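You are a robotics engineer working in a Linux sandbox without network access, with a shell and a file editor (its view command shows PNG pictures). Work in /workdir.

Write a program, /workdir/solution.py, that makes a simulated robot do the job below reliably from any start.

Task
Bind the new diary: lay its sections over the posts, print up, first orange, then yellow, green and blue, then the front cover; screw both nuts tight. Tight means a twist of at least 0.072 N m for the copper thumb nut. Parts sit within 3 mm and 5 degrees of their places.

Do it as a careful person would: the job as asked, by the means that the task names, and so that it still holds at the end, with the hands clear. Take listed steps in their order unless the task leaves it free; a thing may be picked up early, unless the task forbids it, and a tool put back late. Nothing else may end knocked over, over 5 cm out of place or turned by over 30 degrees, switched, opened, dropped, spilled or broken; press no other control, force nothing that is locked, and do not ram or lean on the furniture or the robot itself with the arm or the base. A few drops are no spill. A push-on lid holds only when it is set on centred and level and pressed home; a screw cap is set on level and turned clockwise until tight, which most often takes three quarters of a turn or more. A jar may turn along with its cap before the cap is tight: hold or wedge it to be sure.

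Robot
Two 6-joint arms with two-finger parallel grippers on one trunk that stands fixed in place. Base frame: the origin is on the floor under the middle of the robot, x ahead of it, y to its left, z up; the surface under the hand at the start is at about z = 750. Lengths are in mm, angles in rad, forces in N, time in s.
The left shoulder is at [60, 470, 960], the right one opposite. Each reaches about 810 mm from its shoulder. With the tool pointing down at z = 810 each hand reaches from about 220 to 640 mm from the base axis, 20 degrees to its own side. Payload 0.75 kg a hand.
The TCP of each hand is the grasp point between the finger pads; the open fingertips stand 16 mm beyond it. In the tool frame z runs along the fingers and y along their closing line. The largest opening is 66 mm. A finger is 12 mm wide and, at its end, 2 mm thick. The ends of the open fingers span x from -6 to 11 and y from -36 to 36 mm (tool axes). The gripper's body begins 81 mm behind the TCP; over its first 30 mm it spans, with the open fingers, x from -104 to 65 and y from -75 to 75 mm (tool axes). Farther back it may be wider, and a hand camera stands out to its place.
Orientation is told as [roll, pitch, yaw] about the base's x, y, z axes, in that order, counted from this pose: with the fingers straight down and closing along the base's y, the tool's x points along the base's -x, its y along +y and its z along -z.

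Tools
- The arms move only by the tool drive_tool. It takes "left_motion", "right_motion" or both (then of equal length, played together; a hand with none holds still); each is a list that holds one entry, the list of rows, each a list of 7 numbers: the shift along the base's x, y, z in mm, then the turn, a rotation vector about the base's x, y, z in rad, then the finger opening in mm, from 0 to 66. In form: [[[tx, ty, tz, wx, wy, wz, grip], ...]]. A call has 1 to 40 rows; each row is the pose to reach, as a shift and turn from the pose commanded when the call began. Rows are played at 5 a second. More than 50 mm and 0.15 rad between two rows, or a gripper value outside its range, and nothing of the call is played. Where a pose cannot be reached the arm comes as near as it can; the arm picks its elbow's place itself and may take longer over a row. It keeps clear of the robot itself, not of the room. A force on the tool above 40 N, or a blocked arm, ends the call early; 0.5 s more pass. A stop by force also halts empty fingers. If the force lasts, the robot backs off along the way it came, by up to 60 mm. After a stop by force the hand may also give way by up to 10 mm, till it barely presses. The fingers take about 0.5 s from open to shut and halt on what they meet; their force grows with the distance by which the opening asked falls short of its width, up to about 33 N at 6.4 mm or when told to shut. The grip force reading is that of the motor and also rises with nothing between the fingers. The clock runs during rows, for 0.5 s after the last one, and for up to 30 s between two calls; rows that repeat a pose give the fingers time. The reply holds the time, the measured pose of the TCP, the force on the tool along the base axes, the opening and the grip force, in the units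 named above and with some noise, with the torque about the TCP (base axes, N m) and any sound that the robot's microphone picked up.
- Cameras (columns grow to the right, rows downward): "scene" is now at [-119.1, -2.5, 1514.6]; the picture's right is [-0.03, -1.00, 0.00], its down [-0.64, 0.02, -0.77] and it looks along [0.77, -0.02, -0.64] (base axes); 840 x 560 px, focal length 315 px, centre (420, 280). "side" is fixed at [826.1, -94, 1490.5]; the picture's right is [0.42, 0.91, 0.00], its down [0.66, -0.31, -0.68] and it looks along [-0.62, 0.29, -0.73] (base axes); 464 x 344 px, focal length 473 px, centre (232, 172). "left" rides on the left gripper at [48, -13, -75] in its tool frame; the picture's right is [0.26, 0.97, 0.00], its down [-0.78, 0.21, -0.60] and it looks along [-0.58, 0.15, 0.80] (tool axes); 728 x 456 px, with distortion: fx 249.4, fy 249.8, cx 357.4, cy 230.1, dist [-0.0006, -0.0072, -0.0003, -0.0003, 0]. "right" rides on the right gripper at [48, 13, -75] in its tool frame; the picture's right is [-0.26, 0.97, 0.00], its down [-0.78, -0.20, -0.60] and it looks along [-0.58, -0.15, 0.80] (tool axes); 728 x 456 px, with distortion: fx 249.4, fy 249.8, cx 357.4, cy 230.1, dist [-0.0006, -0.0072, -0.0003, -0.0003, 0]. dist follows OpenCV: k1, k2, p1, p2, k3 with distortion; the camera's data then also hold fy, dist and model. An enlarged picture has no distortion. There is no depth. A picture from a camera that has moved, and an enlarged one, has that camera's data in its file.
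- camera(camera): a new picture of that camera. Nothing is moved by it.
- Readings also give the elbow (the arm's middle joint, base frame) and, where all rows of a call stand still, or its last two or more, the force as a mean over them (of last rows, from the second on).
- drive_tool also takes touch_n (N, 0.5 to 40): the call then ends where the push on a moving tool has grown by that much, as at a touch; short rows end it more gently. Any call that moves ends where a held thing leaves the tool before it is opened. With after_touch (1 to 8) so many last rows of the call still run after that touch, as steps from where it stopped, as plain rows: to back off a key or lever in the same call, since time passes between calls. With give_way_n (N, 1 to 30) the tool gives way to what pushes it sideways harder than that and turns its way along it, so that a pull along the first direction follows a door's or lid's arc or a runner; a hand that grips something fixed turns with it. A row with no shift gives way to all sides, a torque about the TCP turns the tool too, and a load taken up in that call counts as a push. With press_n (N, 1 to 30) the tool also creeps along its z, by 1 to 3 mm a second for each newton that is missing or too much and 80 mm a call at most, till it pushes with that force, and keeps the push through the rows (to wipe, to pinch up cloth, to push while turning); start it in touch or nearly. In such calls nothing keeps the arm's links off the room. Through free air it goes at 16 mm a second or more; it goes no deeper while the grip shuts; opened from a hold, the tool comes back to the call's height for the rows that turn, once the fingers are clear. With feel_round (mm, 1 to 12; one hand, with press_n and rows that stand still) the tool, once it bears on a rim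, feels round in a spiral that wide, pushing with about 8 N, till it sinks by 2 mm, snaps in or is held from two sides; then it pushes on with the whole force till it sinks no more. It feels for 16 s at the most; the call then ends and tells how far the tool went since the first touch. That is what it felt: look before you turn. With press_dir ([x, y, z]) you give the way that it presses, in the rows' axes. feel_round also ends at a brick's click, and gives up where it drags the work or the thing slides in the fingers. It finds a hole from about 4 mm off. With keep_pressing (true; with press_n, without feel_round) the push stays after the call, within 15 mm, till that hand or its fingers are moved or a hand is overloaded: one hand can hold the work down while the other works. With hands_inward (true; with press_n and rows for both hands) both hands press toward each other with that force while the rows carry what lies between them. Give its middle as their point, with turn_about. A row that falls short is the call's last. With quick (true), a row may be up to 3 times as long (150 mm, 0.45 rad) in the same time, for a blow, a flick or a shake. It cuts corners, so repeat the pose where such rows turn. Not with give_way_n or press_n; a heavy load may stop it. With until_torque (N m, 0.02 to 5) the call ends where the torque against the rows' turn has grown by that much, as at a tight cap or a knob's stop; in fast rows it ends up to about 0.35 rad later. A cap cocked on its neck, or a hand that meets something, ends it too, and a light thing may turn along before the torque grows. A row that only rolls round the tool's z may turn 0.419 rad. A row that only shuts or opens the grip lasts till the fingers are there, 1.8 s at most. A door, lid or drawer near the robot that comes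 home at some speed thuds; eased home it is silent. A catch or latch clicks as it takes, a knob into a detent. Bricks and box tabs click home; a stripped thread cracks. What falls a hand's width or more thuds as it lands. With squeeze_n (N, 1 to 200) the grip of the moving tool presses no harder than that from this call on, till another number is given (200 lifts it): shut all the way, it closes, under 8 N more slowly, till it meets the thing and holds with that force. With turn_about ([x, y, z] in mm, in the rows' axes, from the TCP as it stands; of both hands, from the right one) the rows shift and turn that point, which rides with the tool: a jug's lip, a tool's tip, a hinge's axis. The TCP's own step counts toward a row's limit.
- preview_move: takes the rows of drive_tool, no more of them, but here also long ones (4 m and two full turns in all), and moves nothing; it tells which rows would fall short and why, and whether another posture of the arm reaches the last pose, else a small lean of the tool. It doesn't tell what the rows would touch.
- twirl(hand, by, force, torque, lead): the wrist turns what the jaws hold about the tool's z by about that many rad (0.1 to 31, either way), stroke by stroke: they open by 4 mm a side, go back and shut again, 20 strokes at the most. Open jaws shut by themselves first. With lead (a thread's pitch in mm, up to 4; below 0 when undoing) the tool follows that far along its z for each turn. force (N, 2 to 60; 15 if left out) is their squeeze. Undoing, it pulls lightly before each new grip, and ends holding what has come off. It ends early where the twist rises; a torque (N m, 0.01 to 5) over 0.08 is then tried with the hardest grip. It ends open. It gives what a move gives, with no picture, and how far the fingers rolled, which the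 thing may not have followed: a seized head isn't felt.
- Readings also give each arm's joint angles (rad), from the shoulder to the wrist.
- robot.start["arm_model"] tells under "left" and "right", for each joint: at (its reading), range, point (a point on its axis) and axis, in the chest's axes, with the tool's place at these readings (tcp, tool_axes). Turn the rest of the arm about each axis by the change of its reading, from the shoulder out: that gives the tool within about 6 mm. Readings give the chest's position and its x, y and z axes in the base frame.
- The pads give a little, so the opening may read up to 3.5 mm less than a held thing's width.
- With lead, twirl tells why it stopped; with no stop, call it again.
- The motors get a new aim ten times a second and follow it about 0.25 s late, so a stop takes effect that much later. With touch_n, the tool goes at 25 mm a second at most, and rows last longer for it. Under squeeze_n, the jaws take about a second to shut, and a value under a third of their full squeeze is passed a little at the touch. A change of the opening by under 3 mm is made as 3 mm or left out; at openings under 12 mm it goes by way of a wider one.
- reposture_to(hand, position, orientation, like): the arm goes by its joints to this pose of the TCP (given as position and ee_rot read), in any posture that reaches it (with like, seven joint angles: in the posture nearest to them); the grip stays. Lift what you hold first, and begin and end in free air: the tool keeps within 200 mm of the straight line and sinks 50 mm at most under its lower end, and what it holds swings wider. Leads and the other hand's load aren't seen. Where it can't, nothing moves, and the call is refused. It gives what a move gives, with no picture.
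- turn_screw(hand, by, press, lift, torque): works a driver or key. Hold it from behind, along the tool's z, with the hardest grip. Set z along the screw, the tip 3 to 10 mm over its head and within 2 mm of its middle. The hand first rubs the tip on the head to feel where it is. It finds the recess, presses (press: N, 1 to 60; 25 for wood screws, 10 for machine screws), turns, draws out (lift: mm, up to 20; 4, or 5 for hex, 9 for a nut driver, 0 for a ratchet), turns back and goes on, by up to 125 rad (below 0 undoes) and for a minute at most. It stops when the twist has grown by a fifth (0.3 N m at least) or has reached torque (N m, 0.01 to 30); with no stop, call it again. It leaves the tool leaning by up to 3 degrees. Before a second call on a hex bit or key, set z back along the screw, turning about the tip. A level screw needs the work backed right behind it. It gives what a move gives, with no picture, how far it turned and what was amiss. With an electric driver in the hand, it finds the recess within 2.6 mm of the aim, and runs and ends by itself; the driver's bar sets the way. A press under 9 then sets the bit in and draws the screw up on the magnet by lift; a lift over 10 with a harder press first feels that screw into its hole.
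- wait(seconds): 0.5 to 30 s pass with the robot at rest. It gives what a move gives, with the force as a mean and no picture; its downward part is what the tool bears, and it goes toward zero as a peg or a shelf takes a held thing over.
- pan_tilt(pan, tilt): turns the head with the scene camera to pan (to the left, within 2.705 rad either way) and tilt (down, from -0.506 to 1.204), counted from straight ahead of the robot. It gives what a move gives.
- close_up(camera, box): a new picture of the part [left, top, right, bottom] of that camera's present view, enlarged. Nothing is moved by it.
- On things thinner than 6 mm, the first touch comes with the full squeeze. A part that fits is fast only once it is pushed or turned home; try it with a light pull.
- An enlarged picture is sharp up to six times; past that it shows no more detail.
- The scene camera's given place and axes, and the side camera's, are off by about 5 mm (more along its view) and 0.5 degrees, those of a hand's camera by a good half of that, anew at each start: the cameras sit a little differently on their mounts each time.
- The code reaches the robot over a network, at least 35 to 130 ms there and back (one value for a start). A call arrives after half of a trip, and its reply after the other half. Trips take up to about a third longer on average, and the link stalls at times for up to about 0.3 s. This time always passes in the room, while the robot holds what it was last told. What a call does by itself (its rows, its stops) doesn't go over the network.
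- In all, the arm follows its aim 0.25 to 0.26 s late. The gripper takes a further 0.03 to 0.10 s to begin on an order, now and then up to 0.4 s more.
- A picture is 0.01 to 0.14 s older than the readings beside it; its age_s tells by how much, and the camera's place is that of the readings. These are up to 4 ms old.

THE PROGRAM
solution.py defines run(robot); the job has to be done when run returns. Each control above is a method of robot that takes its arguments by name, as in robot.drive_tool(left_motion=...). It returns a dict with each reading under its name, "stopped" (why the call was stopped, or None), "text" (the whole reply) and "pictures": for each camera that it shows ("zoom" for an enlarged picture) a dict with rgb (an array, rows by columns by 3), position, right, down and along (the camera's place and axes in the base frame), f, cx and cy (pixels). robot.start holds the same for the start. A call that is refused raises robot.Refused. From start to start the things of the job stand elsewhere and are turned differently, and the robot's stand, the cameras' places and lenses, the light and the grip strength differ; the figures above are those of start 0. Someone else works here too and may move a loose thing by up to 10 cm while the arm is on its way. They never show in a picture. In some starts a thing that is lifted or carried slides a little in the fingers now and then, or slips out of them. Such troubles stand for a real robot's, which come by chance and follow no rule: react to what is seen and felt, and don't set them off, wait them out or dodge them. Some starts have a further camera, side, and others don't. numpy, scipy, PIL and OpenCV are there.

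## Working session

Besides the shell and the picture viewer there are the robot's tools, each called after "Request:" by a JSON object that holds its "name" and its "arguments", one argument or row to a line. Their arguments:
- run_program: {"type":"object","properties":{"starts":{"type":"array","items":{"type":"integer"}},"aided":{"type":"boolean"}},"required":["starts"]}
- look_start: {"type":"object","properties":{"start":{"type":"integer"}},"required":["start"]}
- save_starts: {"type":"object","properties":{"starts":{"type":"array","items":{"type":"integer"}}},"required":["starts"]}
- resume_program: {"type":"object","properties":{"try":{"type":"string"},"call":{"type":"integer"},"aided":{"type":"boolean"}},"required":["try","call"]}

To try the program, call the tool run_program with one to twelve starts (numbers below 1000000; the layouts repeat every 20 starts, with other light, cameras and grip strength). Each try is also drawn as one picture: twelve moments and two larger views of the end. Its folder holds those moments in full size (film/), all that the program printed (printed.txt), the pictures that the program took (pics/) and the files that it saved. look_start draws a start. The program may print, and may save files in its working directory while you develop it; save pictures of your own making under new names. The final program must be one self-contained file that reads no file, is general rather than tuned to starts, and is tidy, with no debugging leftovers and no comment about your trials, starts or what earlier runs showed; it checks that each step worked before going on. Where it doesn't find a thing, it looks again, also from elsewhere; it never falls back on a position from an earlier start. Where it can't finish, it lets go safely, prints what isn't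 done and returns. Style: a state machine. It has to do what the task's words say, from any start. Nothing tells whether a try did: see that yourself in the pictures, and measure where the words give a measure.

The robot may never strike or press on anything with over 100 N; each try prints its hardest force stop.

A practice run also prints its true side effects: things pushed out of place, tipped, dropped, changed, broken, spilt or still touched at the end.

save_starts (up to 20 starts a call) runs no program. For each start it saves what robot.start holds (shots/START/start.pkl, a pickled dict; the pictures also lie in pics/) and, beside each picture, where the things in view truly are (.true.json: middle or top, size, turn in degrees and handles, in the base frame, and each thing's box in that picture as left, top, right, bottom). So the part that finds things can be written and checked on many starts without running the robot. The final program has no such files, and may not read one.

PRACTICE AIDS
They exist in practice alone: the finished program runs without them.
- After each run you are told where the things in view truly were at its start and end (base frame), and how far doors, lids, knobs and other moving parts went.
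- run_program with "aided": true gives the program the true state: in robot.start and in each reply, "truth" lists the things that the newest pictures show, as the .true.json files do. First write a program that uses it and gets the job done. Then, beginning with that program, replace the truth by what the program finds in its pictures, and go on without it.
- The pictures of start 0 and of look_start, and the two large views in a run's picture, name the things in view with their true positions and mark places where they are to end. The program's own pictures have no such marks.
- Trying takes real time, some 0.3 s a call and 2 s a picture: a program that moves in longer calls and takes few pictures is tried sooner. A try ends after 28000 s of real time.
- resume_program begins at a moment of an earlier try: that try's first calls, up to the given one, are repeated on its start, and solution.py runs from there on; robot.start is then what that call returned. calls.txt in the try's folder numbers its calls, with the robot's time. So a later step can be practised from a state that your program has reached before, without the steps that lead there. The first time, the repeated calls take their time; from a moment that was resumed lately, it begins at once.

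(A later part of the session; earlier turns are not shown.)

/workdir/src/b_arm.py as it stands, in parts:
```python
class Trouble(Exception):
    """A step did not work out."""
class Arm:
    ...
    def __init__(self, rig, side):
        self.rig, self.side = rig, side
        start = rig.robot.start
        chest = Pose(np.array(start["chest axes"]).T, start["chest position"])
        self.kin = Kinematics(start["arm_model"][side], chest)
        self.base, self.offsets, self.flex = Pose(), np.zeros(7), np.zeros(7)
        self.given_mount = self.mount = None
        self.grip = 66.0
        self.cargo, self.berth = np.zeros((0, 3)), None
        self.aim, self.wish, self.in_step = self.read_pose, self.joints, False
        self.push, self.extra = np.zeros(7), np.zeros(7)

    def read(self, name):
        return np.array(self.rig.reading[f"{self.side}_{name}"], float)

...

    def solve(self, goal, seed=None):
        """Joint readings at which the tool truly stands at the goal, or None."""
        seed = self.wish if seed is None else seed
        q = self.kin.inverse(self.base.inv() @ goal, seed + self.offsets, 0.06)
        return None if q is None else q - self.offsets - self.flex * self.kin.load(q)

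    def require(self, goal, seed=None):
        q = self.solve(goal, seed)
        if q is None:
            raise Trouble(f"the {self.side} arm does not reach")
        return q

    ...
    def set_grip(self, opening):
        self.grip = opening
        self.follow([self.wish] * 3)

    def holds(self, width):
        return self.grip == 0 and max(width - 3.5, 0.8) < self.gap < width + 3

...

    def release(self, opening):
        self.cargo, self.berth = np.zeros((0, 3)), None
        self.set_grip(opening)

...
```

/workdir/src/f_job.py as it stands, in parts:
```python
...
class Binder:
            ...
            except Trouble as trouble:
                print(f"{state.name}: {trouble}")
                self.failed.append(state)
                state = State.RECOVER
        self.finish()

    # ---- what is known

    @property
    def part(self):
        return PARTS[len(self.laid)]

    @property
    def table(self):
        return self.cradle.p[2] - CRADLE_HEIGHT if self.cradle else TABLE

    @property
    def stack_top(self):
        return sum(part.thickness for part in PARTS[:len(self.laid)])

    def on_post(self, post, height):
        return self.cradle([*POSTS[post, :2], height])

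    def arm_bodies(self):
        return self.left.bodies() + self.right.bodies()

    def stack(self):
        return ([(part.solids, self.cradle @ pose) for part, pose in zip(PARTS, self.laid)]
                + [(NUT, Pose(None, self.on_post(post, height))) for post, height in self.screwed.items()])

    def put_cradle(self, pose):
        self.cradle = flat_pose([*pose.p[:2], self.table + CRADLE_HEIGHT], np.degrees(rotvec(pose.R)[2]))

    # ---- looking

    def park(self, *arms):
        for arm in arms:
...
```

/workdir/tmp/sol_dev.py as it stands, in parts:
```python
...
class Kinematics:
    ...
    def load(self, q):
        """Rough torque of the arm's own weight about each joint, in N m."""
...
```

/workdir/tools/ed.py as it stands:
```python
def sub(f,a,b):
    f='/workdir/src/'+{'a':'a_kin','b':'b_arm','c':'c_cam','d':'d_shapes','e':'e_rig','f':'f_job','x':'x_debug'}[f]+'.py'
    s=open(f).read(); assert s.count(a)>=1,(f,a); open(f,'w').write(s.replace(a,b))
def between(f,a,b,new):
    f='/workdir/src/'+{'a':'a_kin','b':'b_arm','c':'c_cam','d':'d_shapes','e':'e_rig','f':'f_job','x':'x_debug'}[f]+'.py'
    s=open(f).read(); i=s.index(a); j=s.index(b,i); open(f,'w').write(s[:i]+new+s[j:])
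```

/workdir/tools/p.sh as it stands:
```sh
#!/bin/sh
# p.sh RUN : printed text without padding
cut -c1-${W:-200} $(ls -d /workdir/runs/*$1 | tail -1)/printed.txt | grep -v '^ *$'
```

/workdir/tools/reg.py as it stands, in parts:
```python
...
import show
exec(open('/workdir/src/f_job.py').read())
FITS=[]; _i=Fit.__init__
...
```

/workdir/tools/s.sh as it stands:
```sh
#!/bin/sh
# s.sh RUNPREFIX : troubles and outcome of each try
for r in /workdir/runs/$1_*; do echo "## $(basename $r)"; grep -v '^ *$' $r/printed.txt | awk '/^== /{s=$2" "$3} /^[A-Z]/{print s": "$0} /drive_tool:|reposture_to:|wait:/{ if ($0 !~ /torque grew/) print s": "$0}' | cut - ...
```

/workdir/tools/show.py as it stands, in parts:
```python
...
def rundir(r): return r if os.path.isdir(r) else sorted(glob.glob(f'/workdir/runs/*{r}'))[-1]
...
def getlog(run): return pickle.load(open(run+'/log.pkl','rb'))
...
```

Request:
{"name": "run_program", "arguments": {
  "starts": [103,104,107,110,112,113,118],
  "aided": true
}}

```text
start 103: the program ran to its end; ended at 1198 s after 600 calls; force stops 0; side effects: none; picture: runs/042_start103/film.png
truly, at the start (base frame, mm): orange diary section middle [376.0, 189.0, 810.0], turned -85.0 degrees; yellow diary section middle [366.0, 303.0, 810.0], turned -85.0 degrees; green diary section middle [380.0, 151.0, 810.0], turned -85.0 degrees; blue diary section middle [369.0, 265.0, 810.0], turned -85.0 degrees; front cover middle [373.0, 227.0, 812.0], turned 95.0 degrees; copper thumb nut middle [549.0, 117.0, 755.0], turned -122.0 degrees; copper thumb nut middle [491.0, 55.0, 755.0], turned 142.0 degrees; back cover middle [405.0, -47.0, 816.0], turned -90.0 degrees; binding cradle middle [405.0, -46.0, 776.0], turned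 -90.0 degrees; blue travel brush middle [433.0, 498.0, 811.0], turned -90.0 degrees; red travel brush middle [377.0, 498.0, 811.0], turned -90.0 degrees; letter sorter middle [373.0, 227.0, 770.0], turned -85.0 degrees; ink pad lid middle [584.0, 250.0, 765.0], turned to -0.0 degrees (shut 0.0, open 175.0); ink pad middle [585.0, 250.0, 756.0], turned -90.0 degrees; brush holder middle [405.0, 498.0, 753.0], turned -90.0 degrees; water pot lid middle [520.0, 488.0, 745.0], turned -90.0 degrees
truly, at the end (base frame, mm): orange diary section middle [379.0, -82.0, 805.0], turned -92.0 degrees; yellow diary section middle [379.0, -82.0, 810.0], turned -92.0 degrees; green diary section middle [379.0, -82.0, 815.0], turned -92.0 degrees; blue diary section middle [379.0, -82.0, 820.0], turned -92.0 degrees; front cover middle [379.0, -84.0, 824.0], turned -92.0 degrees; copper thumb nut middle [549.0, 118.0, 755.0], turned -121.0 degrees; copper thumb nut middle [420.0, -43.0, 831.0], turned -63.0 degrees; rubber stamp middle [610.0, 140.0, 781.0], turned -59.0 degrees; swatch card middle [582.0, 25.0, 750.0], turned -79.0 degrees; ink pad lid middle [584.0, 250.0, 765.0], turned to -0.0 degrees (shut 0.0, open 175.0); ink pad middle [585.0, 250.0, 756.0], turned -90.0 degrees; paper ball middle [715.0, 169.0, 767.0], turned -90.0 degrees; paint tin lid middle [729.0, 40.0, 766.0], turned to -0.0 degrees (shut 0.0, open 115.0); paint tin middle [730.0, 40.0, 757.0], turned -90.0 degrees; letter sorter middle [373.0, 227.0, 770.0], turned -85.0 degrees; january card middle [574.0, -105.0, 750.0], turned -98.0 degrees
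truly, parts that move: ink pad lid turns from 0 (shut) to 175 (open) degrees: -0 at the start, -0 to -0 on the way, -0 at the end; paint tin lid turns from 0 (shut) to 115 (open) degrees: -0 at the start, -0 to -0 on the way, -0 at the end

start 104: the program ran to its end; ended at 1745 s after 897 calls; force stops 0; side effects: none; picture: runs/042_start104/film.png
truly, at the start (base frame, mm): orange diary section middle [386.0, 109.0, 810.0], turned -87.0 degrees; yellow diary section middle [379.0, 223.0, 810.0], turned -87.0 degrees; green diary section middle [388.0, 71.0, 810.0], turned -87.0 degrees; blue diary section middle [381.0, 185.0, 810.0], turned -87.0 degrees; front cover middle [383.0, 147.0, 812.0], turned 93.0 degrees; copper thumb nut middle [423.0, 17.0, 755.0], turned 22.0 degrees; copper thumb nut middle [474.0, 22.0, 755.0], turned -98.0 degrees; back cover middle [405.0, -97.0, 816.0], turned -90.0 degrees; binding cradle middle [405.0, -96.0, 776.0], turned -90.0 degrees; letter sorter middle [383.0, 147.0, 770.0], turned -87.0 degrees; january card middle [574.0, -155.0, 750.0], turned -98.0 degrees; swatch card middle [582.0, -25.0, 750.0], turned -79.0 degrees; red travel brush middle [377.0, 448.0, 811.0], turned -90.0 degrees; ink pad lid middle [584.0, 200.0, 765.0], turned to -0.0 degrees (shut 0.0, open 175.0); pencil middle [555.0, -370.0, 754.0], turned -87.0 degrees; ink pad middle [585.0, 200.0, 756.0], turned -90.0 degrees
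truly, at the end (base frame, mm): orange diary section middle [399.0, -105.0, 805.0], turned -84.0 degrees; yellow diary section middle [399.0, -105.0, 810.0], turned -84.0 degrees; green diary section middle [399.0, -105.0, 815.0], turned -84.0 degrees; blue diary section middle [399.0, -105.0, 820.0], turned -84.0 degrees; front cover middle [399.0, -107.0, 824.0], turned -84.0 degrees; copper thumb nut middle [434.0, -61.0, 831.0], turned -63.0 degrees; copper thumb nut middle [354.0, -68.0, 831.0], turned 69.0 degrees; red travel brush middle [377.0, 448.0, 811.0], turned -90.0 degrees; blue travel brush middle [433.0, 448.0, 811.0], turned -90.0 degrees; brush holder middle [405.0, 448.0, 753.0], turned -90.0 degrees; mixing dish middle [385.0, 553.0, 748.0], turned -90.0 degrees; water pot lid middle [520.0, 438.0, 745.0], turned -90.0 degrees; steel water pot middle [520.0, 513.0, 757.0], turned -90.0 degrees; letter sorter middle [386.0, 165.0, 770.0], turned -91.0 degrees; pencil middle [555.0, -370.0, 754.0], turned -87.0 degrees; back cover middle [398.0, -107.0, 816.0], turned -85.0 degrees
truly, parts that move: ink pad lid turns from 0 (shut) to 175 (open) degrees: -0 at the start, -0 to -0 on the way, -0 at the end; paint tin lid turns from 0 (shut) to 115 (open) degrees: -0 at the start, -0 to -0 on the way, -0 at the end

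start 107: the program ran to its end; ended at 1528 s after 788 calls; force stops 0; side effects: none; picture: runs/042_start107/film.png
truly, at the start (base frame, mm): orange diary section middle [347.0, 78.0, 810.0], turned -96.0 degrees; yellow diary section middle [360.0, 191.0, 810.0], turned -96.0 degrees; green diary section middle [343.0, 40.0, 810.0], turned -96.0 degrees; blue diary section middle [356.0, 154.0, 810.0], turned -96.0 degrees; front cover middle [351.0, 116.0, 812.0], turned 84.0 degrees; copper thumb nut middle [339.0, -22.0, 755.0], turned -77.0 degrees; copper thumb nut middle [271.0, -9.0, 755.0], turned -98.0 degrees; back cover middle [355.0, -147.0, 816.0], turned -90.0 degrees; binding cradle middle [355.0, -146.0, 776.0], turned -90.0 degrees; letter sorter middle [351.0, 116.0, 770.0], turned -96.0 degrees; red travel brush middle [327.0, 398.0, 811.0], turned -90.0 degrees; blue travel brush middle [383.0, 398.0, 811.0], turned -90.0 degrees; swatch card middle [532.0, -75.0, 750.0], turned -79.0 degrees; ink pad lid middle [534.0, 150.0, 765.0], turned to -0.0 degrees (shut 0.0, open 175.0); january card middle [524.0, -205.0, 750.0], turned -98.0 degrees; ink pad middle [535.0, 150.0, 756.0], turned -90.0 degrees
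truly, at the end (base frame, mm): orange diary section middle [350.0, -152.0, 805.0], turned -93.0 degrees; yellow diary section middle [350.0, -152.0, 810.0], turned -93.0 degrees; green diary section middle [350.0, -152.0, 815.0], turned -93.0 degrees; blue diary section middle [350.0, -152.0, 820.0], turned -92.0 degrees; front cover middle [349.0, -155.0, 824.0], turned -93.0 degrees; copper thumb nut middle [391.0, -114.0, 831.0], turned 58.0 degrees; copper thumb nut middle [372.0, -108.0, 836.0], turned -24.0 degrees; red travel brush middle [327.0, 398.0, 811.0], turned -90.0 degrees; blue travel brush middle [383.0, 398.0, 811.0], turned -90.0 degrees; brush holder middle [355.0, 398.0, 753.0], turned -90.0 degrees; mixing dish middle [335.0, 503.0, 748.0], turned -90.0 degrees; steel water pot middle [470.0, 463.0, 757.0], turned -90.0 degrees; water pot lid middle [470.0, 388.0, 745.0], turned -90.0 degrees; pencil middle [505.0, -420.0, 754.0], turned -87.0 degrees; back cover middle [349.0, -154.0, 816.0], turned -93.0 degrees; steel water pot middle [545.0, 463.0, 757.0], turned -90.0 degrees
truly, parts that move: ink pad lid turns from 0 (shut) to 175 (open) degrees: -0 at the start, -0 to -0 on the way, -0 at the end; paint tin lid turns from 0 (shut) to 115 (open) degrees: -0 at the start, -0 to -0 on the way, -0 at the end; heat tool switch slides from 0 (shut) to 10 (open) mm: 0 at the start, 0 to 0 on the way, 0 at the end

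start 110: the program ran to its end; ended at 1572 s after 811 calls; force stops 0; side effects: none; picture: runs/042_start110/film.png
truly, at the start (base frame, mm): orange diary section middle [324.0, 89.0, 810.0], turned -88.0 degrees; yellow diary section middle [319.0, 203.0, 810.0], turned -88.0 degrees; green diary section middle [325.0, 51.0, 810.0], turned -88.0 degrees; blue diary section middle [320.0, 165.0, 810.0], turned -88.0 degrees; front cover middle [322.0, 127.0, 812.0], turned 92.0 degrees; copper thumb nut middle [461.0, -18.0, 755.0], turned 153.0 degrees; copper thumb nut middle [276.0, -29.0, 755.0], turned 149.0 degrees; back cover middle [355.0, -147.0, 816.0], turned -90.0 degrees; binding cradle middle [355.0, -146.0, 776.0], turned -90.0 degrees; swatch card middle [532.0, -75.0, 750.0], turned -79.0 degrees; january card middle [524.0, -205.0, 750.0], turned -98.0 degrees; letter sorter middle [322.0, 127.0, 770.0], turned -88.0 degrees; rubber stamp middle [560.0, 40.0, 781.0], turned -59.0 degrees; red travel brush middle [327.0, 398.0, 811.0], turned -90.0 degrees; blue travel brush middle [383.0, 398.0, 811.0], turned -90.0 degrees; ink pad lid middle [534.0, 150.0, 765.0], turned to -0.0 degrees (shut 0.0, open 175.0)
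truly, at the end (base frame, mm): orange diary section middle [351.0, -148.0, 805.0], turned -87.0 degrees; yellow diary section middle [352.0, -148.0, 810.0], turned -87.0 degrees; green diary section middle [351.0, -148.0, 815.0], turned -87.0 degrees; blue diary section middle [351.0, -148.0, 820.0], turned -87.0 degrees; front cover middle [351.0, -150.0, 824.0], turned -87.0 degrees; copper thumb nut middle [309.0, -110.0, 831.0], turned 132.0 degrees; copper thumb nut middle [389.0, -106.0, 831.0], turned 54.0 degrees; red travel brush middle [327.0, 398.0, 811.0], turned -90.0 degrees; blue travel brush middle [383.0, 398.0, 811.0], turned -90.0 degrees; brush holder middle [355.0, 398.0, 753.0], turned -90.0 degrees; mixing dish middle [335.0, 503.0, 748.0], turned -90.0 degrees; steel water pot middle [470.0, 463.0, 757.0], turned -90.0 degrees; water pot lid middle [470.0, 388.0, 745.0], turned -90.0 degrees; pencil middle [505.0, -420.0, 754.0], turned -87.0 degrees; back cover middle [351.0, -151.0, 816.0], turned -87.0 degrees; steel water pot middle [545.0, 463.0, 757.0], turned -90.0 degrees
truly, parts that move: ink pad lid turns from 0 (shut) to 175 (open) degrees: -0 at the start, -0 to -0 on the way, -0 at the end; paint tin lid turns from 0 (shut) to 115 (open) degrees: -0 at the start, -0 to -0 on the way, -0 at the end

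start 112: the program ran to its end; ended at 1344 s after 671 calls; force stops 0; side effects: none; picture: runs/042_start112/film.png
truly, at the start (base frame, mm): orange diary section middle [374.0, 134.0, 810.0], turned -98.0 degrees; yellow diary section middle [391.0, 247.0, 810.0], turned -98.0 degrees; green diary section middle [369.0, 97.0, 810.0], turned -98.0 degrees; blue diary section middle [385.0, 210.0, 810.0], turned -98.0 degrees; front cover middle [380.0, 172.0, 812.0], turned 82.0 degrees; copper thumb nut middle [248.0, 35.0, 755.0], turned 158.0 degrees; copper thumb nut middle [377.0, 11.0, 755.0], turned -179.0 degrees; back cover middle [355.0, -97.0, 816.0], turned -90.0 degrees; binding cradle middle [355.0, -96.0, 776.0], turned -90.0 degrees; letter sorter middle [380.0, 172.0, 770.0], turned -98.0 degrees; swatch card middle [532.0, -25.0, 750.0], turned -79.0 degrees; january card middle [524.0, -155.0, 750.0], turned -98.0 degrees; red travel brush middle [327.0, 448.0, 811.0], turned -90.0 degrees; ink pad lid middle [534.0, 200.0, 765.0], turned to -0.0 degrees (shut 0.0, open 175.0); blue travel brush middle [383.0, 448.0, 811.0], turned -90.0 degrees; ink pad middle [535.0, 200.0, 756.0], turned -90.0 degrees
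truly, at the end (base frame, mm): orange diary section middle [356.0, -94.0, 805.0], turned -90.0 degrees; yellow diary section middle [356.0, -94.0, 810.0], turned -90.0 degrees; green diary section middle [356.0, -94.0, 815.0], turned -90.0 degrees; blue diary section middle [357.0, -94.0, 820.0], turned -90.0 degrees; front cover middle [356.0, -95.0, 824.0], turned -90.0 degrees; copper thumb nut middle [396.0, -53.0, 831.0], turned 161.0 degrees; copper thumb nut middle [316.0, -53.0, 831.0], turned 81.0 degrees; red travel brush middle [327.0, 448.0, 811.0], turned -90.0 degrees; blue travel brush middle [383.0, 448.0, 811.0], turned -90.0 degrees; brush holder middle [355.0, 448.0, 753.0], turned -90.0 degrees; mixing dish middle [335.0, 553.0, 748.0], turned -90.0 degrees; water pot lid middle [470.0, 438.0, 745.0], turned -90.0 degrees; steel water pot middle [470.0, 513.0, 757.0], turned -90.0 degrees; pencil middle [505.0, -370.0, 754.0], turned -87.0 degrees; letter sorter middle [380.0, 173.0, 770.0], turned -99.0 degrees; water pot lid middle [545.0, 438.0, 745.0], turned -90.0 degrees
truly, parts that move: ink pad lid turns from 0 (shut) to 175 (open) degrees: -0 at the start, -0 to -0 on the way, -0 at the end; paint tin lid turns from 0 (shut) to 115 (open) degrees: -0 at the start, -0 to -0 on the way, -0 at the end

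start 113: the program ran to its end; ended at 1454 s after 738 calls; force stops 0; side effects: none; picture: runs/042_start113/film.png
truly, at the start (base frame, mm): orange diary section middle [383.0, 14.0, 810.0], turned -89.0 degrees; yellow diary section middle [382.0, 128.0, 810.0], turned -89.0 degrees; green diary section middle [383.0, -24.0, 810.0], turned -89.0 degrees; blue diary section middle [382.0, 90.0, 810.0], turned -89.0 degrees; front cover middle [383.0, 52.0, 812.0], turned 91.0 degrees; copper thumb nut middle [352.0, -91.0, 755.0], turned 148.0 degrees; copper thumb nut middle [263.0, 81.0, 755.0], turned 116.0 degrees; back cover middle [355.0, -197.0, 816.0], turned -90.0 degrees; binding cradle middle [355.0, -196.0, 776.0], turned -90.0 degrees; january card middle [524.0, -255.0, 750.0], turned -98.0 degrees; swatch card middle [532.0, -125.0, 750.0], turned -79.0 degrees; red travel brush middle [327.0, 348.0, 811.0], turned -90.0 degrees; letter sorter middle [383.0, 52.0, 770.0], turned -89.0 degrees; blue travel brush middle [383.0, 348.0, 811.0], turned -90.0 degrees; brush holder middle [355.0, 348.0, 753.0], turned -90.0 degrees; ink pad lid middle [534.0, 100.0, 765.0], turned to -0.0 degrees (shut 0.0, open 175.0)
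truly, at the end (base frame, mm): orange diary section middle [353.0, -196.0, 805.0], turned -91.0 degrees; yellow diary section middle [353.0, -196.0, 810.0], turned -91.0 degrees; green diary section middle [353.0, -196.0, 815.0], turned -91.0 degrees; blue diary section middle [353.0, -196.0, 820.0], turned -91.0 degrees; front cover middle [353.0, -198.0, 824.0], turned -90.0 degrees; copper thumb nut middle [394.0, -156.0, 831.0], turned 30.0 degrees; copper thumb nut middle [314.0, -156.0, 831.0], turned -161.0 degrees; red travel brush middle [327.0, 348.0, 811.0], turned -90.0 degrees; blue travel brush middle [383.0, 348.0, 811.0], turned -90.0 degrees; mixing dish middle [335.0, 453.0, 748.0], turned -90.0 degrees; brush holder middle [355.0, 348.0, 753.0], turned -90.0 degrees; back cover middle [353.0, -198.0, 816.0], turned -91.0 degrees; steel water pot middle [470.0, 413.0, 757.0], turned -90.0 degrees; water pot lid middle [470.0, 338.0, 745.0], turned -90.0 degrees; pencil middle [505.0, -470.0, 754.0], turned -87.0 degrees; binding cradle middle [353.0, -197.0, 776.0], turned -90.0 degrees
truly, parts that move: ink pad lid turns from 0 (shut) to 175 (open) degrees: -0 at the start, -0 to -0 on the way, -0 at the end; paint tin lid turns from 0 (shut) to 115 (open) degrees: -0 at the start, -0 to -0 on the way, -0 at the end

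start 118: the program ran to its end; ended at 1389 s after 693 calls; force stops 0; side effects: none; picture: runs/042_start118/film.png
truly, at the start (base frame, mm): orange diary section middle [384.0, 78.0, 810.0], turned -82.0 degrees; yellow diary section middle [368.0, 191.0, 810.0], turned -82.0 degrees; green diary section middle [390.0, 41.0, 810.0], turned -82.0 degrees; blue diary section middle [374.0, 153.0, 810.0], turned -82.0 degrees; front cover middle [379.0, 116.0, 812.0], turned 98.0 degrees; copper thumb nut middle [333.0, -32.0, 755.0], turned -79.0 degrees; copper thumb nut middle [427.0, -31.0, 755.0], turned 4.0 degrees; back cover middle [355.0, -147.0, 816.0], turned -90.0 degrees; binding cradle middle [355.0, -146.0, 776.0], turned -90.0 degrees; swatch card middle [532.0, -75.0, 750.0], turned -79.0 degrees; letter sorter middle [379.0, 116.0, 770.0], turned -82.0 degrees; january card middle [524.0, -205.0, 750.0], turned -98.0 degrees; rubber stamp middle [560.0, 40.0, 781.0], turned -59.0 degrees; red travel brush middle [327.0, 398.0, 811.0], turned -90.0 degrees; ink pad lid middle [534.0, 150.0, 765.0], turned to -0.0 degrees (shut 0.0, open 175.0); ink pad middle [535.0, 150.0, 756.0], turned -90.0 degrees
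truly, at the end (base frame, mm): orange diary section middle [354.0, -151.0, 805.0], turned -89.0 degrees; yellow diary section middle [354.0, -151.0, 810.0], turned -89.0 degrees; green diary section middle [354.0, -151.0, 815.0], turned -89.0 degrees; blue diary section middle [354.0, -151.0, 820.0], turned -89.0 degrees; front cover middle [354.0, -154.0, 824.0], turned -89.0 degrees; copper thumb nut middle [393.0, -110.0, 831.0], turned 174.0 degrees; copper thumb nut middle [313.0, -112.0, 831.0], turned -112.0 degrees; red travel brush middle [327.0, 398.0, 811.0], turned -90.0 degrees; blue travel brush middle [383.0, 398.0, 811.0], turned -90.0 degrees; brush holder middle [355.0, 398.0, 753.0], turned -90.0 degrees; mixing dish middle [335.0, 503.0, 748.0], turned -90.0 degrees; steel water pot middle [470.0, 463.0, 757.0], turned -90.0 degrees; water pot lid middle [470.0, 388.0, 745.0], turned -90.0 degrees; pencil middle [505.0, -420.0, 754.0], turned -87.0 degrees; back cover middle [354.0, -153.0, 816.0], turned -89.0 degrees; steel water pot middle [545.0, 463.0, 757.0], turned -90.0 degrees
truly, parts that move: ink pad lid turns from 0 (shut) to 175 (open) degrees: -0 at the start, -0 to -0 on the way, -0 at the end; paint tin lid turns from 0 (shut) to 115 (open) degrees: -0 at the start, -0 to -0 on the way, -0 at the end
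```

```bash
cd /workdir; cp -r src tmp/keep/src_v5; tools/s.sh 042 | uniq -f2
```

```text
## 042_start103
[572] pick_nut: PICK_NUT: the left arm does not reach
[587] recover: RECOVER: the left arm does not reach
[600] slide_cradle: Not done: the near nut is not on its post.
## 042_start104
[896] finish: The diary is bound; the nuts bear 0.16 and 0.17 N m.
## 042_start107
[339] pick_nut:    [361] drive_tool: ['stopped in row 4 (right hand): the held thing left the tool; the commanded pose is now the measured one'] stopped in row 4 (right h
[339] pick_nut: PICK_NUT: the right arm was stopped: stopped in row 4 (right hand): the held thing left the tool; the commanded pose is now the measured one
[540] set_nut: SET_NUT: the post is not where it was expected
[549] find_nut: FIND_NUT: no loose nut was found
[788] finish: Not done: the near nut is not on its post.
## 042_start110
[364] pick_nut: PICK_NUT: the nut is not where it was expected
[810] finish: The diary is bound; the nuts bear 0.15 and 0.20 N m.
## 042_start112
[670] finish: The diary is bound; the nuts bear 0.24 and 0.16 N m.
## 042_start113
[737] finish: The diary is bound; the nuts bear 0.11 and 0.15 N m.
## 042_start118
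[692] finish: The diary is bound; the nuts bear 0.17 and 0.13 N m.
```

```bash
cd /workdir && tools/p.sh 042_start103 | awk '/== \[572\]/{f=1} f' | cut -c1-190 | head -30; tools/p.sh 042_start107 | awk '/== \[339\] pick/{f=1} /set_nut t/{f=0} f' | grep -v find_cradle| cut -c1-190; tools/p.sh 042_start107 | awk '/== \[5[12][0-9]\] pick/{f=1} /== \[5[6-9][0-9]\]/{f=0} f' | grep -v find_cradle | cut -c1-190; tools/p.sh 042_start113 | grep -E 'twist_after|stroke' | cut -c1-70 | tr '\n' ' '
```

```text
== [572] pick_nut t=1153
   [572] plan left [550.3 116.4 766.4] [ 0.07 -0.01 -1.  ] [300.8  61.3 766.4] nuts [[549.0, 117.0, 750.0]]
   fit181 sight_nut [575] q0.78 n35 d [ 1.2 -0.2 -0. ] [ 0. -0. -0.]
   [575] nut at [549.8 116.5 749.8] [([549.0, 117.0, 755.0], -122.0, 0), ([420.0, -43.0, 831.0], -63.0, 0)]
   [586] sink left [ 0.59 -0.62  7.87] calls 10 Fz 8.6
   [587] grasp left 18.9 33.0
PICK_NUT: the left arm does not reach
== [587] recover t=1182
RECOVER: the left arm does not reach
== [588] recover t=1183
RECOVER: the left arm does not reach
== [589] recover t=1184
RECOVER: the left arm does not reach
== [590] recover t=1185
RECOVER: the left arm does not reach
== [591] recover t=1186
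RECOVER: the left arm does not reach
== [592] recover t=1188
RECOVER: the left arm does not reach
== [593] recover t=1189
RECOVER: the left arm does not reach
== [594] recover t=1190
RECOVER: the left arm does not reach
== [595] recover t=1191
RECOVER: the left arm does not reach
== [596] recover t=1193
RECOVER: the left arm does not reach
== [597] recover t=1194
RECOVER: the left arm does not reach
== [598] recover t=1195
== [339] pick_nut t=693
   [339] plan right [271.3 -11.3 766. ] [ 0.  0. -1.] None nuts [[271.0, -11.0, 750.0], [340.0, -23.0, 750.0]]
   fit166 sight_nut [342] q0.71 n33 d [ 0.1 -0.3 -0. ] [ 0. -0. -0.]
   [342] nut at [271.4 -11.7 750. ] [([339.0, -22.0, 755.0], -77.0, 0), ([271.0, -9.0, 755.0], -98.0, 0)]
   [358] sink right [-0.43  0.31  9.45] calls 15 Fz 11.4
   [359] grasp right 18.6 33.2
   [361] drive_tool: ['stopped in row 4 (right hand): the held thing left the tool; the commanded pose is now the measured one'] stopped in row 4 (right hand): the held thing left the tool; 
PICK_NUT: the right arm was stopped: stopped in row 4 (right hand): the held thing left the tool; the commanded pose is now the measured one
== [361] recover t=730
   [368] cradle [ 355.6 -148.9  803. ] -0.1 ([355.0, -147.0, 816.0], -90.0, 0, [800.0, 832.0])
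== [368] choose t=742
== [368] find_nut t=742
   fit171 nuts_in [369] q1.00 n15 d [1.1 0.5 0. ] [-0.  0.  0.]
   fit172 nuts_in [369] q0.69 n11 d [ 0.2 -0.2  0. ] [0. 0. 0.]
== [369] pick_nut t=742
   [369] plan right [339.8 -23.5 766. ] [ 0.  0. -1.] None nuts [[340.0, -23.0, 750.0], [294.0, -6.0, 750.0]]
   fit173 sight_nut [372] q0.76 n34 d [ 0.7  0.2 -0. ] [ 0. -0. -0.]
   [372] nut at [340.4 -23.2 750. ] [([339.0, -22.0, 755.0], -77.0, 0), ([291.0, -4.0, 760.0], -51.0, 90)]
   [384] sink right [0.74 0.49 9.5 ] calls 11 Fz 10.2
   [385] grasp right 18.6 33.1
== [524] pick_nut t=1069
   [524] plan right [294.3  -5.5 766. ] [ 0.  0. -1.] None nuts [[294.0, -5.0, 750.0]]
   fit187 sight_nut [527] q0.34 n16 d [-2.3  1.7  0. ] [-0. -0.  0.]
   [527] nut at [292.   -3.7 750. ] [([391.0, -114.0, 831.0], 58.0, 0), ([291.0, -4.0, 760.0], -51.0, 90)]
   [537] sink right [0.22 0.45 9.23] calls 9 Fz 10.8
   [538] grasp right 19.9 33.2
== [540] set_nut t=1098
   fit188 set_nut [543] q0.30 n5 d [ 0.3  0.9 -0. ] [ 0. -0. -0.]
   fit189 set_nut [543] q0.38 n6 d [-1.2 11.8  0. ] [ 0.  0. -0.]
SET_NUT: the post is not where it was expected
== [543] recover t=1106
   [549] cradle [ 349.9 -155.7  803. ] -2.6 ([349.0, -154.0, 816.0], -93.0, 0, [800.0, 832.0])
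== [549] choose t=1120
== [549] find_nut t=1120
FIND_NUT: no loose nut was found
   [418] stroke True q6 2.34 0.14 gap 18.8 [ 396.4 -155.5  845.8]    [435] stroke True q6 2.36 0.14 gap 18.7 [ 395.5 -155.7  846.8]    [444] stroke True q6 2.35 0.13 gap 18.7 [ 395.1 -157.2  846.5]    [456] stroke True q6 2.35 0.18 gap 18.7 [ 395.2 -157.   846.4]    [466] stroke True q6 2.36 0.1 gap 18.7 [ 395.1 -156.7  846.1]    [475] stroke True q6 2.35 0.17 gap 18.7 [ 394.5 -157.5  844.4]    [488] stroke True q6 2.35 0.14 gap 18.7 [ 393.6 -160.1  845.8]    [502] stroke False q6 2.06 -0.25 gap 18.7 [ 394.1 -158.7  844.7]    [510] twist_after 0.25 0.105 q6 -2.11 gap 33.7    [519] twist_after 0.16 0.198 q6 -1.96 gap 18.7    [523] twist_after 0.08 0.217 q6 -1.88 gap 18.7    [527] twist_after 0.08 0.31 q6 -1.80 gap 18.7    [591] stroke True q6 2.34 0.15 gap 18.9 [ 316.9 -157.1  844.5]    [604] stroke True q6 2.35 0.12 gap 18.8 [ 315.6 -156.   845.9]    [614] stroke True q6 2.35 0.19 gap 18.7 [ 314.5 -158.1  846.3]    [623] stroke True q6 2.35 0.09 gap 18.7 [ 314.2 -158.2  845.6]    [638] stroke True q6 2.36 0.14 gap 18.7 [ 314.1 -157.5  846.3]    [648] stroke True q6 2.36 0.14 gap 18.7 [ 313.8 -157.8  843.9]    [658] stroke True q6 2.36 0.14 gap 18.7 [ 314.  -157.7  844.3]    [667] stroke False q6 2.25 -0.22 gap 18.7 [ 313.9 -158.5  844.3]    [675] twist_after 0.25 0.053 q6 -2.12 gap 33.7    [683] twist_after 0.16 0.235 q6 -1.96 gap 18.7    [687] twist_after 0.08 0.235 q6 -1.87 gap 18.7    [691] twist_after 0.08 0.255 q6 -1.81 gap 18.7    [701] twist_after 0.25 0.087 q6 -2.11 gap 33.7    [714] twist_after 0.16 0.198 q6 -1.95 gap 19.0    [718] twist_after 0.08 0.165 q6 -1.86 gap 18.8    [722] twist_after 0.08 0.18 q6 -1.79 gap 18.7    [726] twist_after 0.08 0.242 q6 -1.71 gap 18.6    [730] twist_after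 0.08 0.237 q6 -1.63 gap 18.7    [734] twist_after 0.08 0.292 q6 -1.55 gap 18.7 
```

```bash
cd /workdir; ls runs | grep start25; ls runs/042_start107/pics | awk 'NR>100' | head -40 | tr '\n' ' '; for r in 042_start107 042_start112; do echo $r; tools/p.sh $r | awk '/^== /{s=$3;n=0} /fit[0-9]+ (hand_over|sight_part)/{n++; if(n==1 && s!="check_part") print s,$0}' | cut -c1-120; done; python3 - <<'E'
import sys; sys.path.insert(0,'/workdir/tools')
from show import *
log=getlog(rundir('042_start103')); n,s,m=log['snaps'][588]; L=s[2]; print(L['wish'],L['offsets'],L['flex'],L['base'])
E
```

```text
026_start25
028_start25
029_start25
030_start25
031_start25
032_start25
033_start25
184_zoom.json 184_zoom.png 192_zoom.json 192_zoom.png 193_zoom.json 193_zoom.png 197_zoom.json 197_zoom.png 198_zoom.json 198_zoom.png 201_zoom.json 201_zoom.png 209_zoom.json 209_zoom.png 212_zoom.json 212_zoom.png 221_zoom.json 221_zoom.png 223_zoom.json 223_zoom.png 224_zoom.json 224_zoom.png 227_zoom.json 227_zoom.png 228_zoom.json 228_zoom.png 239_zoom.json 239_zoom.png 240_zoom.json 240_zoom.png 248_zoom.json 248_zoom.png 249_zoom.json 249_zoom.png 253_zoom.json 253_zoom.png 254_zoom.json 254_zoom.png 257_zoom.json 257_zoom.png 042_start107
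hand_over    fit25 hand_over [57] q0.94 n276 d [-0.5 -0.6  0.1] [-0.2  0.6  0.1]
thread    fit32 sight_part [70, 71] q0.86 n327 d [-3.4  2.3 -0.5] [-0.   0.3  2.4]
hand_over    fit51 hand_over [118] q0.91 n268 d [-0.3 -0.5  0.1] [-0.1  0.4  0.3]
thread    fit58 sight_part [131, 132] q0.75 n360 d [-0.1 -0.2 -0.7] [-0.3  0.1 -0.4]
hand_over    fit78 hand_over [174] q0.77 n225 d [-0.7  0.1 -0.2] [-0.   0.5 -0. ]
thread    fit86 sight_part [187, 188] q0.86 n416 d [ 1.4  2.2 -0.8] [-0.5 -0.3 -0.4]
hand_over    fit107 hand_over [225] q0.79 n230 d [-0.1 -0.1  0.4] [-0.2  0.2  0.1]
thread    fit116 sight_part [238, 239] q0.85 n404 d [-0.6 -0.8 -0.6] [-0.  -0.2 -0.1]
hand_over    fit138 hand_over [286] q0.94 n283 d [-0.5 -0.2  0.5] [-0.3  0.3  0. ]
thread    fit147 sight_part [299, 300] q0.83 n404 d [-0.6 -1.2 -0.3] [-0.4 -0.3 -0.3]
042_start112
hand_over    fit25 hand_over [60] q0.93 n272 d [ 0.7  0.5 -0.3] [0.2 0.3 0.5]
thread    fit32 sight_part [78, 79] q0.94 n375 d [-0.7 -1.5 -0.8] [-0.3  0.1  0.1]
hand_over    fit52 hand_over [124] q0.98 n286 d [-0.8 -0.3 -1.8] [0.2 0.2 0. ]
thread    fit60 sight_part [139, 140] q0.76 n385 d [ 0.6 -0.2 -0.3] [-0.7 -0.3 -0. ]
hand_over    fit80 hand_over [176] q0.22 n62 d [-0.   7.5 -2.2] [-0.1  0.   0.1]
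thread    fit90 sight_part [190, 191] q0.89 n450 d [ 0.2 -0.7 -0. ] [-0.7 -0.4  0.1]
hand_over    fit113 hand_over [240] q0.77 n226 d [ 0.2  0.4 -0.8] [0.  0.1 0. ]
thread    fit122 sight_part [253, 254] q0.84 n428 d [0.1 0.7 0.7] [-0.2  0.1 -0.2]
hand_over    fit145 hand_over [291] q0.92 n273 d [-0.3  0.7 -0.6] [ 0.1  0.  -0.2]
thread    fit153 sight_part [305, 306] q0.82 n426 d [-0.3 -1.8 -0.1] [-0.6 -0.1  0. ]
[ 0.65  1.17  0.    0.6  -0.06  1.32  0.46] [-0.    0.    0.    0.01  0.03 -0.    0.02] [ 0.  0.  0. -0. -0. -0.  0.] ('Pose', array([[ 1.  ,  0.  , -0.01],
       [ 0.  ,  1.  ,  0.  ],
       [ 0.01, -0.  ,  1.  ]]), array([11.92,  2.65, -0.66]))
```

```bash
cd /workdir && COLS=3 W=520 H=330 python3 tools/show.py 042_start107 p342 p527 p543 p369 p372 p549; cat tools/show.py | head -60
```

```text
"""show.py RUN fit-indices... : overlay logged fits (env REFIT=1 refits; W,H,COLS set the sheet)"""
import sys,os; sys.path.insert(0,'/workdir/tools')
from common import *
for f in ['a_kin','b_arm','c_cam','d_shapes','e_rig']: exec(open(f'/workdir/src/{f}.py').read())
def rundir(r): return r if os.path.isdir(r) else sorted(glob.glob(f'/workdir/runs/*{r}'))[-1]
import functools
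@functools.lru_cache(4)
def getlog(run): return pickle.load(open(run+'/log.pkl','rb'))
def picfile(run,n):
    ns=[v[0] for v in getlog(run)['views']]; fs=sorted(glob.glob(run+'/pics/*_zoom.png'),key=lambda f:int(os.path.basename(f).split('_')[0]))
    return fs[len(fs)-len(ns)+ns.index(n)]
def getview(run,n,pose=None,cast=None):
    if pose is None: pose,cast=[(v[2],v[3]) for v in getlog(run)['views'] if v[0]==n][0]
    pic=loadpic(picfile(run,n)); e=[v for v in getlog(run)['views'] if v[0]==n][0]
    v=View(pic,cast,e[5]/pic['f'] if len(e)>5 else 1.0); v.pose=Pose(*pose); return v
def getfit(run,F):
    S=lambda ss:[Solid(*s) for s in ss]
    return [getview(run,*v) for v in F['views']],S(F['solids']),Pose(*F['guess']),F['prior'],[(S(s),Pose(*p)) for s,p in F['others']]
if __name__=='__main__':
    run=rundir(sys.argv[1]); log=pickle.load(open(run+'/log.pkl','rb')); ims=[];lab=[]
    for i in sys.argv[2:]:
        if i[0]=='p': ims.append(loadpic(picfile(run,int(i[1:])))['rgb']); lab.append(i); continue
        F=log['fits'][int(i)]; vs,S,g,pr,oth=getfit(run,F); pose=Pose(*F['pose'])
        if os.environ.get('REFIT'):
            f=Fit(vs,S,g,pr,oth,*F['a'],**F['k']); pose=f.pose; print(i,f.quality,f.support,g.step_to(pose))
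        for v in vs: ims.append(draw(v,S,pose,oth,Outline=Outline,crop=not os.environ.get('FULL'))); lab.append(f"{i} {F['who']} {F['q']:.2f}")
    e=os.environ.get; sheet(ims,int(e('COLS',min(3,len(ims)))),int(e('W',500)),int(e('H',380)),labels=lab)
```

View /workdir/tmp/m.png

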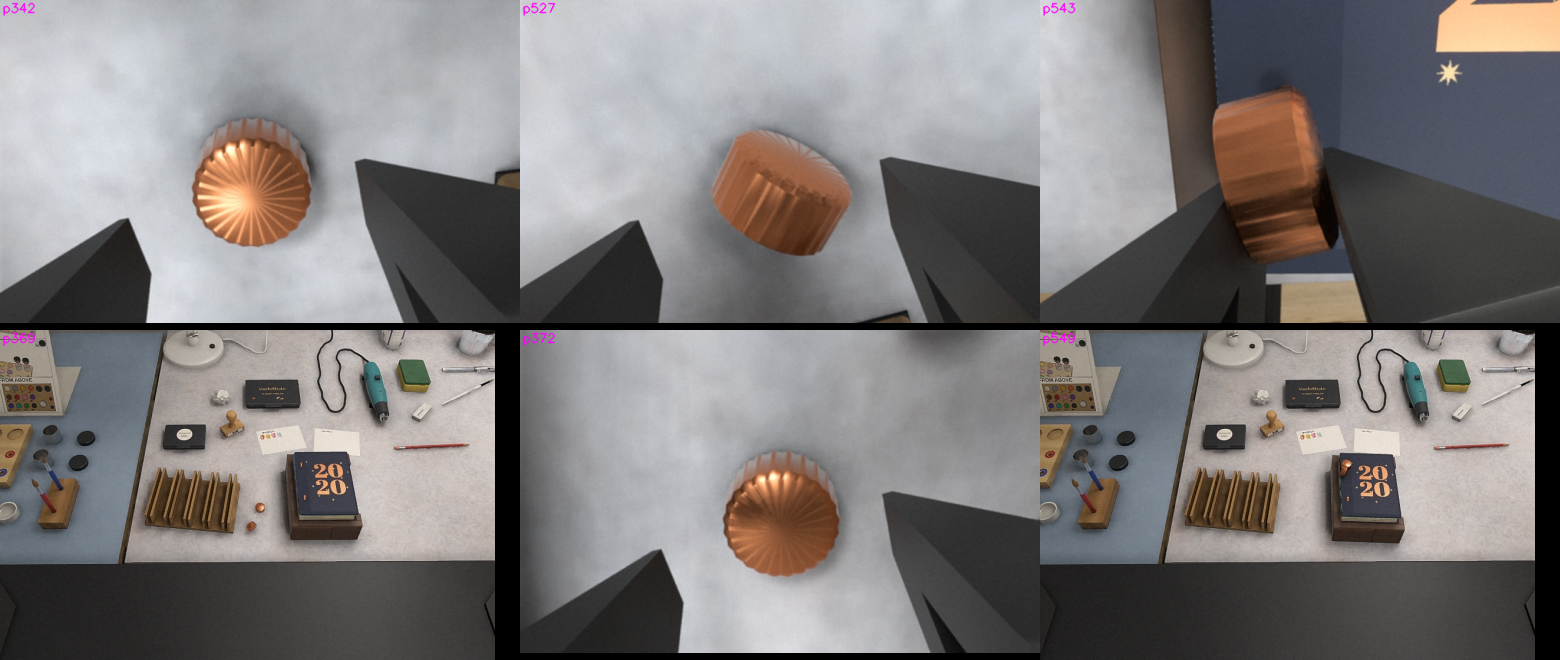

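```bash
cd /workdir && sed -n 330,340p src/f_job.py && PYTHONPATH=tools python3 - <<'E'
from ed import *
sub('b','''    def solve(self, goal, seed=None):''','''    def solve(self, goal, seed=None, margin=0.06):''')
sub('b','seed + self.offsets, 0.06)','seed + self.offsets, margin)')
sub('b','''        q = self.solve(goal, seed)
        if q is None:
''','''        q = self.solve(goal, seed, -0.15)
        if q is None or np.abs(np.clip(q, self.kin.low, self.kin.high) - q).max() > 0.01:
''')
between('b','    def holds(self, width):','    def release(self','''    @property
    def laden(self):
        return self.grip == 0 and self.gap > 0.8

    @property
    def holds(self):
        """Whether the thing last grasped sits in the fingers as it should."""
        return self.laden and self.width - 3.5 < self.gap < self.width + 3

    def confirm(self):
        if not self.holds:
            raise Trouble(f"the {self.side} hand does not hold {self.thing}")

    def grasp(self, width, thing):
        self.width, self.thing = width, thing
        self.set_grip(0)
        if not self.holds:
            self.set_grip(0)
        self.confirm()

''')
sub('b','''        self.grip = 66.0
        self.cargo, self.berth = np.zeros((0, 3)), None
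''','''        self.grip, self.width, self.thing = 66.0, 0.0, None
        self.cargo, self.berth = np.zeros((0, 3)), None    # corners of what is held, joints that set it down
''')
import re
s=open('src/f_job.py').read(); s=re.sub(r'\.confirm\([^)]*\)','.confirm()',s); open('src/f_job.py','w').write(s)
E
cat tools/ed.py; grep -n "holds\|confirm" src/*.py; sed -n '/def holds/,/def bodies/p' src/b_arm.py | tail -12; python3 tools/snap.py 032_start25;  python3 tools/snap.py 031_start25; grep -l ', 180)' runs/*/printed.txt
```

```text
        turn = rot(-X * max(lean, (30 - height) / 171))
        holes = Pose(turn, [0, POSTS[0, 1], height]) @ Pose(None, -self.part.holes.mean(0))
        return self.cradle @ holes @ self.held.inv()

    def thread(self):
        """Bring the holes over the tops of the posts; if they bear on them, lift and try a little aside."""
        right, part, top = self.right, self.part, POSTS[0, 2]
        right.swing(right.solve(self.tool_for_holes_at(top + 110), RIGHT_AT_CRADLE))
        self.watch_posts()
        self.sight_cradle([self.rig.look(self.cradle(corners_of(CRADLE)), self.left)], right.pose @ self.held)
        right.move(self.tool_for_holes_at(top + 14), speed=10)
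def sub(f,a,b):
    f='/workdir/src/'+{'a':'a_kin','b':'b_arm','c':'c_cam','d':'d_shapes','e':'e_rig','f':'f_job','x':'x_debug'}[f]+'.py'
    s=open(f).read(); assert s.count(a)>=1,(f,a); open(f,'w').write(s.replace(a,b))
def between(f,a,b,new):
    f='/workdir/src/'+{'a':'a_kin','b':'b_arm','c':'c_cam','d':'d_shapes','e':'e_rig','f':'f_job','x':'x_debug'}[f]+'.py'
    s=open(f).read(); i=s.index(a); j=s.index(b,i); open(f,'w').write(s[:i]+new+s[j:])
src/b_arm.py:247:    def holds(self):
src/b_arm.py:251:    def confirm(self):
src/b_arm.py:252:        if not self.holds:
src/b_arm.py:258:        if not self.holds:
src/b_arm.py:260:        self.confirm()
src/f_job.py:203:        """Measure how the right hand holds the part; returns its holes' places from the tops of the posts."""
src/f_job.py:295:        left.confirm()
src/f_job.py:325:        right.confirm()
src/f_job.py:460:        arm.confirm()
src/f_job.py:465:        arm = self.left if self.left.holds(NUT_WIDTH) else self.right
src/f_job.py:468:        arm.confirm()
src/f_job.py:498:            right.confirm()
src/f_job.py:584:                        if arm.berth is not None and arm.holds(self.part.thickness if laying else NUT_WIDTH))
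    def grasp(self, width, thing):
        self.width, self.thing = width, thing
        self.set_grip(0)
        if not self.holds:
            self.set_grip(0)
        self.confirm()

    def release(self, opening):
        self.cargo, self.berth = np.zeros((0, 3)), None
        self.set_grip(opening)

    def bodies(self):
runs/031_start25/printed.txtTraceback (most recent call last):
  File "/workdir/tools/snap.py", line 3, in <module>
    run=sorted(glob.glob(f'/workdir/runs/*{sys.argv[1]}'))[-1]; S=pickle.load(open(run+'/log.pkl','rb'))['snaps']
                                                                  ~~~~~~~~~~~~~~~~~~~~~~~~~~~~~~~~~~~~~~^^^^^^^^^
KeyError: 'snaps'
Traceback (most recent call last):
  File "/workdir/tools/snap.py", line 3, in <module>
    run=sorted(glob.glob(f'/workdir/runs/*{sys.argv[1]}'))[-1]; S=pickle.load(open(run+'/log.pkl','rb'))['snaps']
                                                                  ~~~~~~~~~~~~~~~~~~~~~~~~~~~~~~~~~~~~~~^^^^^^^^^
KeyError: 'snaps'
```

```bash
cd /workdir; grep -n ', 180)' runs/031_start25/printed.txt | cut -c1-200 | head -3; COLS=3 W=400 H=250 python3 tools/show.py 031_start25 $(grep ', 180)' runs/031_start25/printed.txt | grep 'nut at' | head -3 | sed 's/ *\[\([0-9]*\)\].*/p\1/'); python3 - <<'E'
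import pickle
l=pickle.load(open('runs/042_start107/log.pkl','rb')); print([v[4]['nuts'] for v in l['views'] if v[0]==527])
E
```

```text
19:   [506] [([327.0, 45.0, 755.0], 148.0, 180), ([570.0, 218.0, 755.0], 26.0, 0)] [-1.47 -2.8  42.14]
21:   [508] [([327.0, 45.0, 755.0], 148.0, 180), ([570.0, 218.0, 755.0], 26.0, 0)] [-1.94 -4.7  42.13]
[[{'name': 'copper thumb nut', 'centre': [391.0, -114.0, 831.0], 'size': [20.0, 20.0, 11.0], 'yaw': 58.0, 'tilt': 0, 'foot_top_z': [826.0, 837.0]}, {'name': 'copper thumb nut', 'centre': [291.0, -4.0, 760.0], 'size': [20.0, 20.0, 11.0], 'yaw': -51.0, 'tilt': 90, 'foot_top_z': [747.0, 773.0]}]]Traceback (most recent call last):
  File "/workdir/tools/show.py", line 27, in <module>
    e=os.environ.get; sheet(ims,int(e('COLS',min(3,len(ims)))),int(e('W',500)),int(e('H',380)),labels=lab)
                      ~~~~~^^^^^^^^^^^^^^^^^^^^^^^^^^^^^^^^^^^^^^^^^^^^^^^^^^^^^^^^^^^^^^^^^^^^^^^^^^^^^^^
  File "/workdir/tools/common.py", line 36, in sheet
    cv2.imwrite(out,M[:,:,::-1])
    ~~~~~~~~~~~^^^^^^^^^^^^^^^^^
cv2.error: OpenCV(4.12.0) /io/opencv/modules/imgcodecs/src/loadsave.cpp:1146: error: (-215:Assertion failed) !_img.empty() in function 'imwrite'
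```

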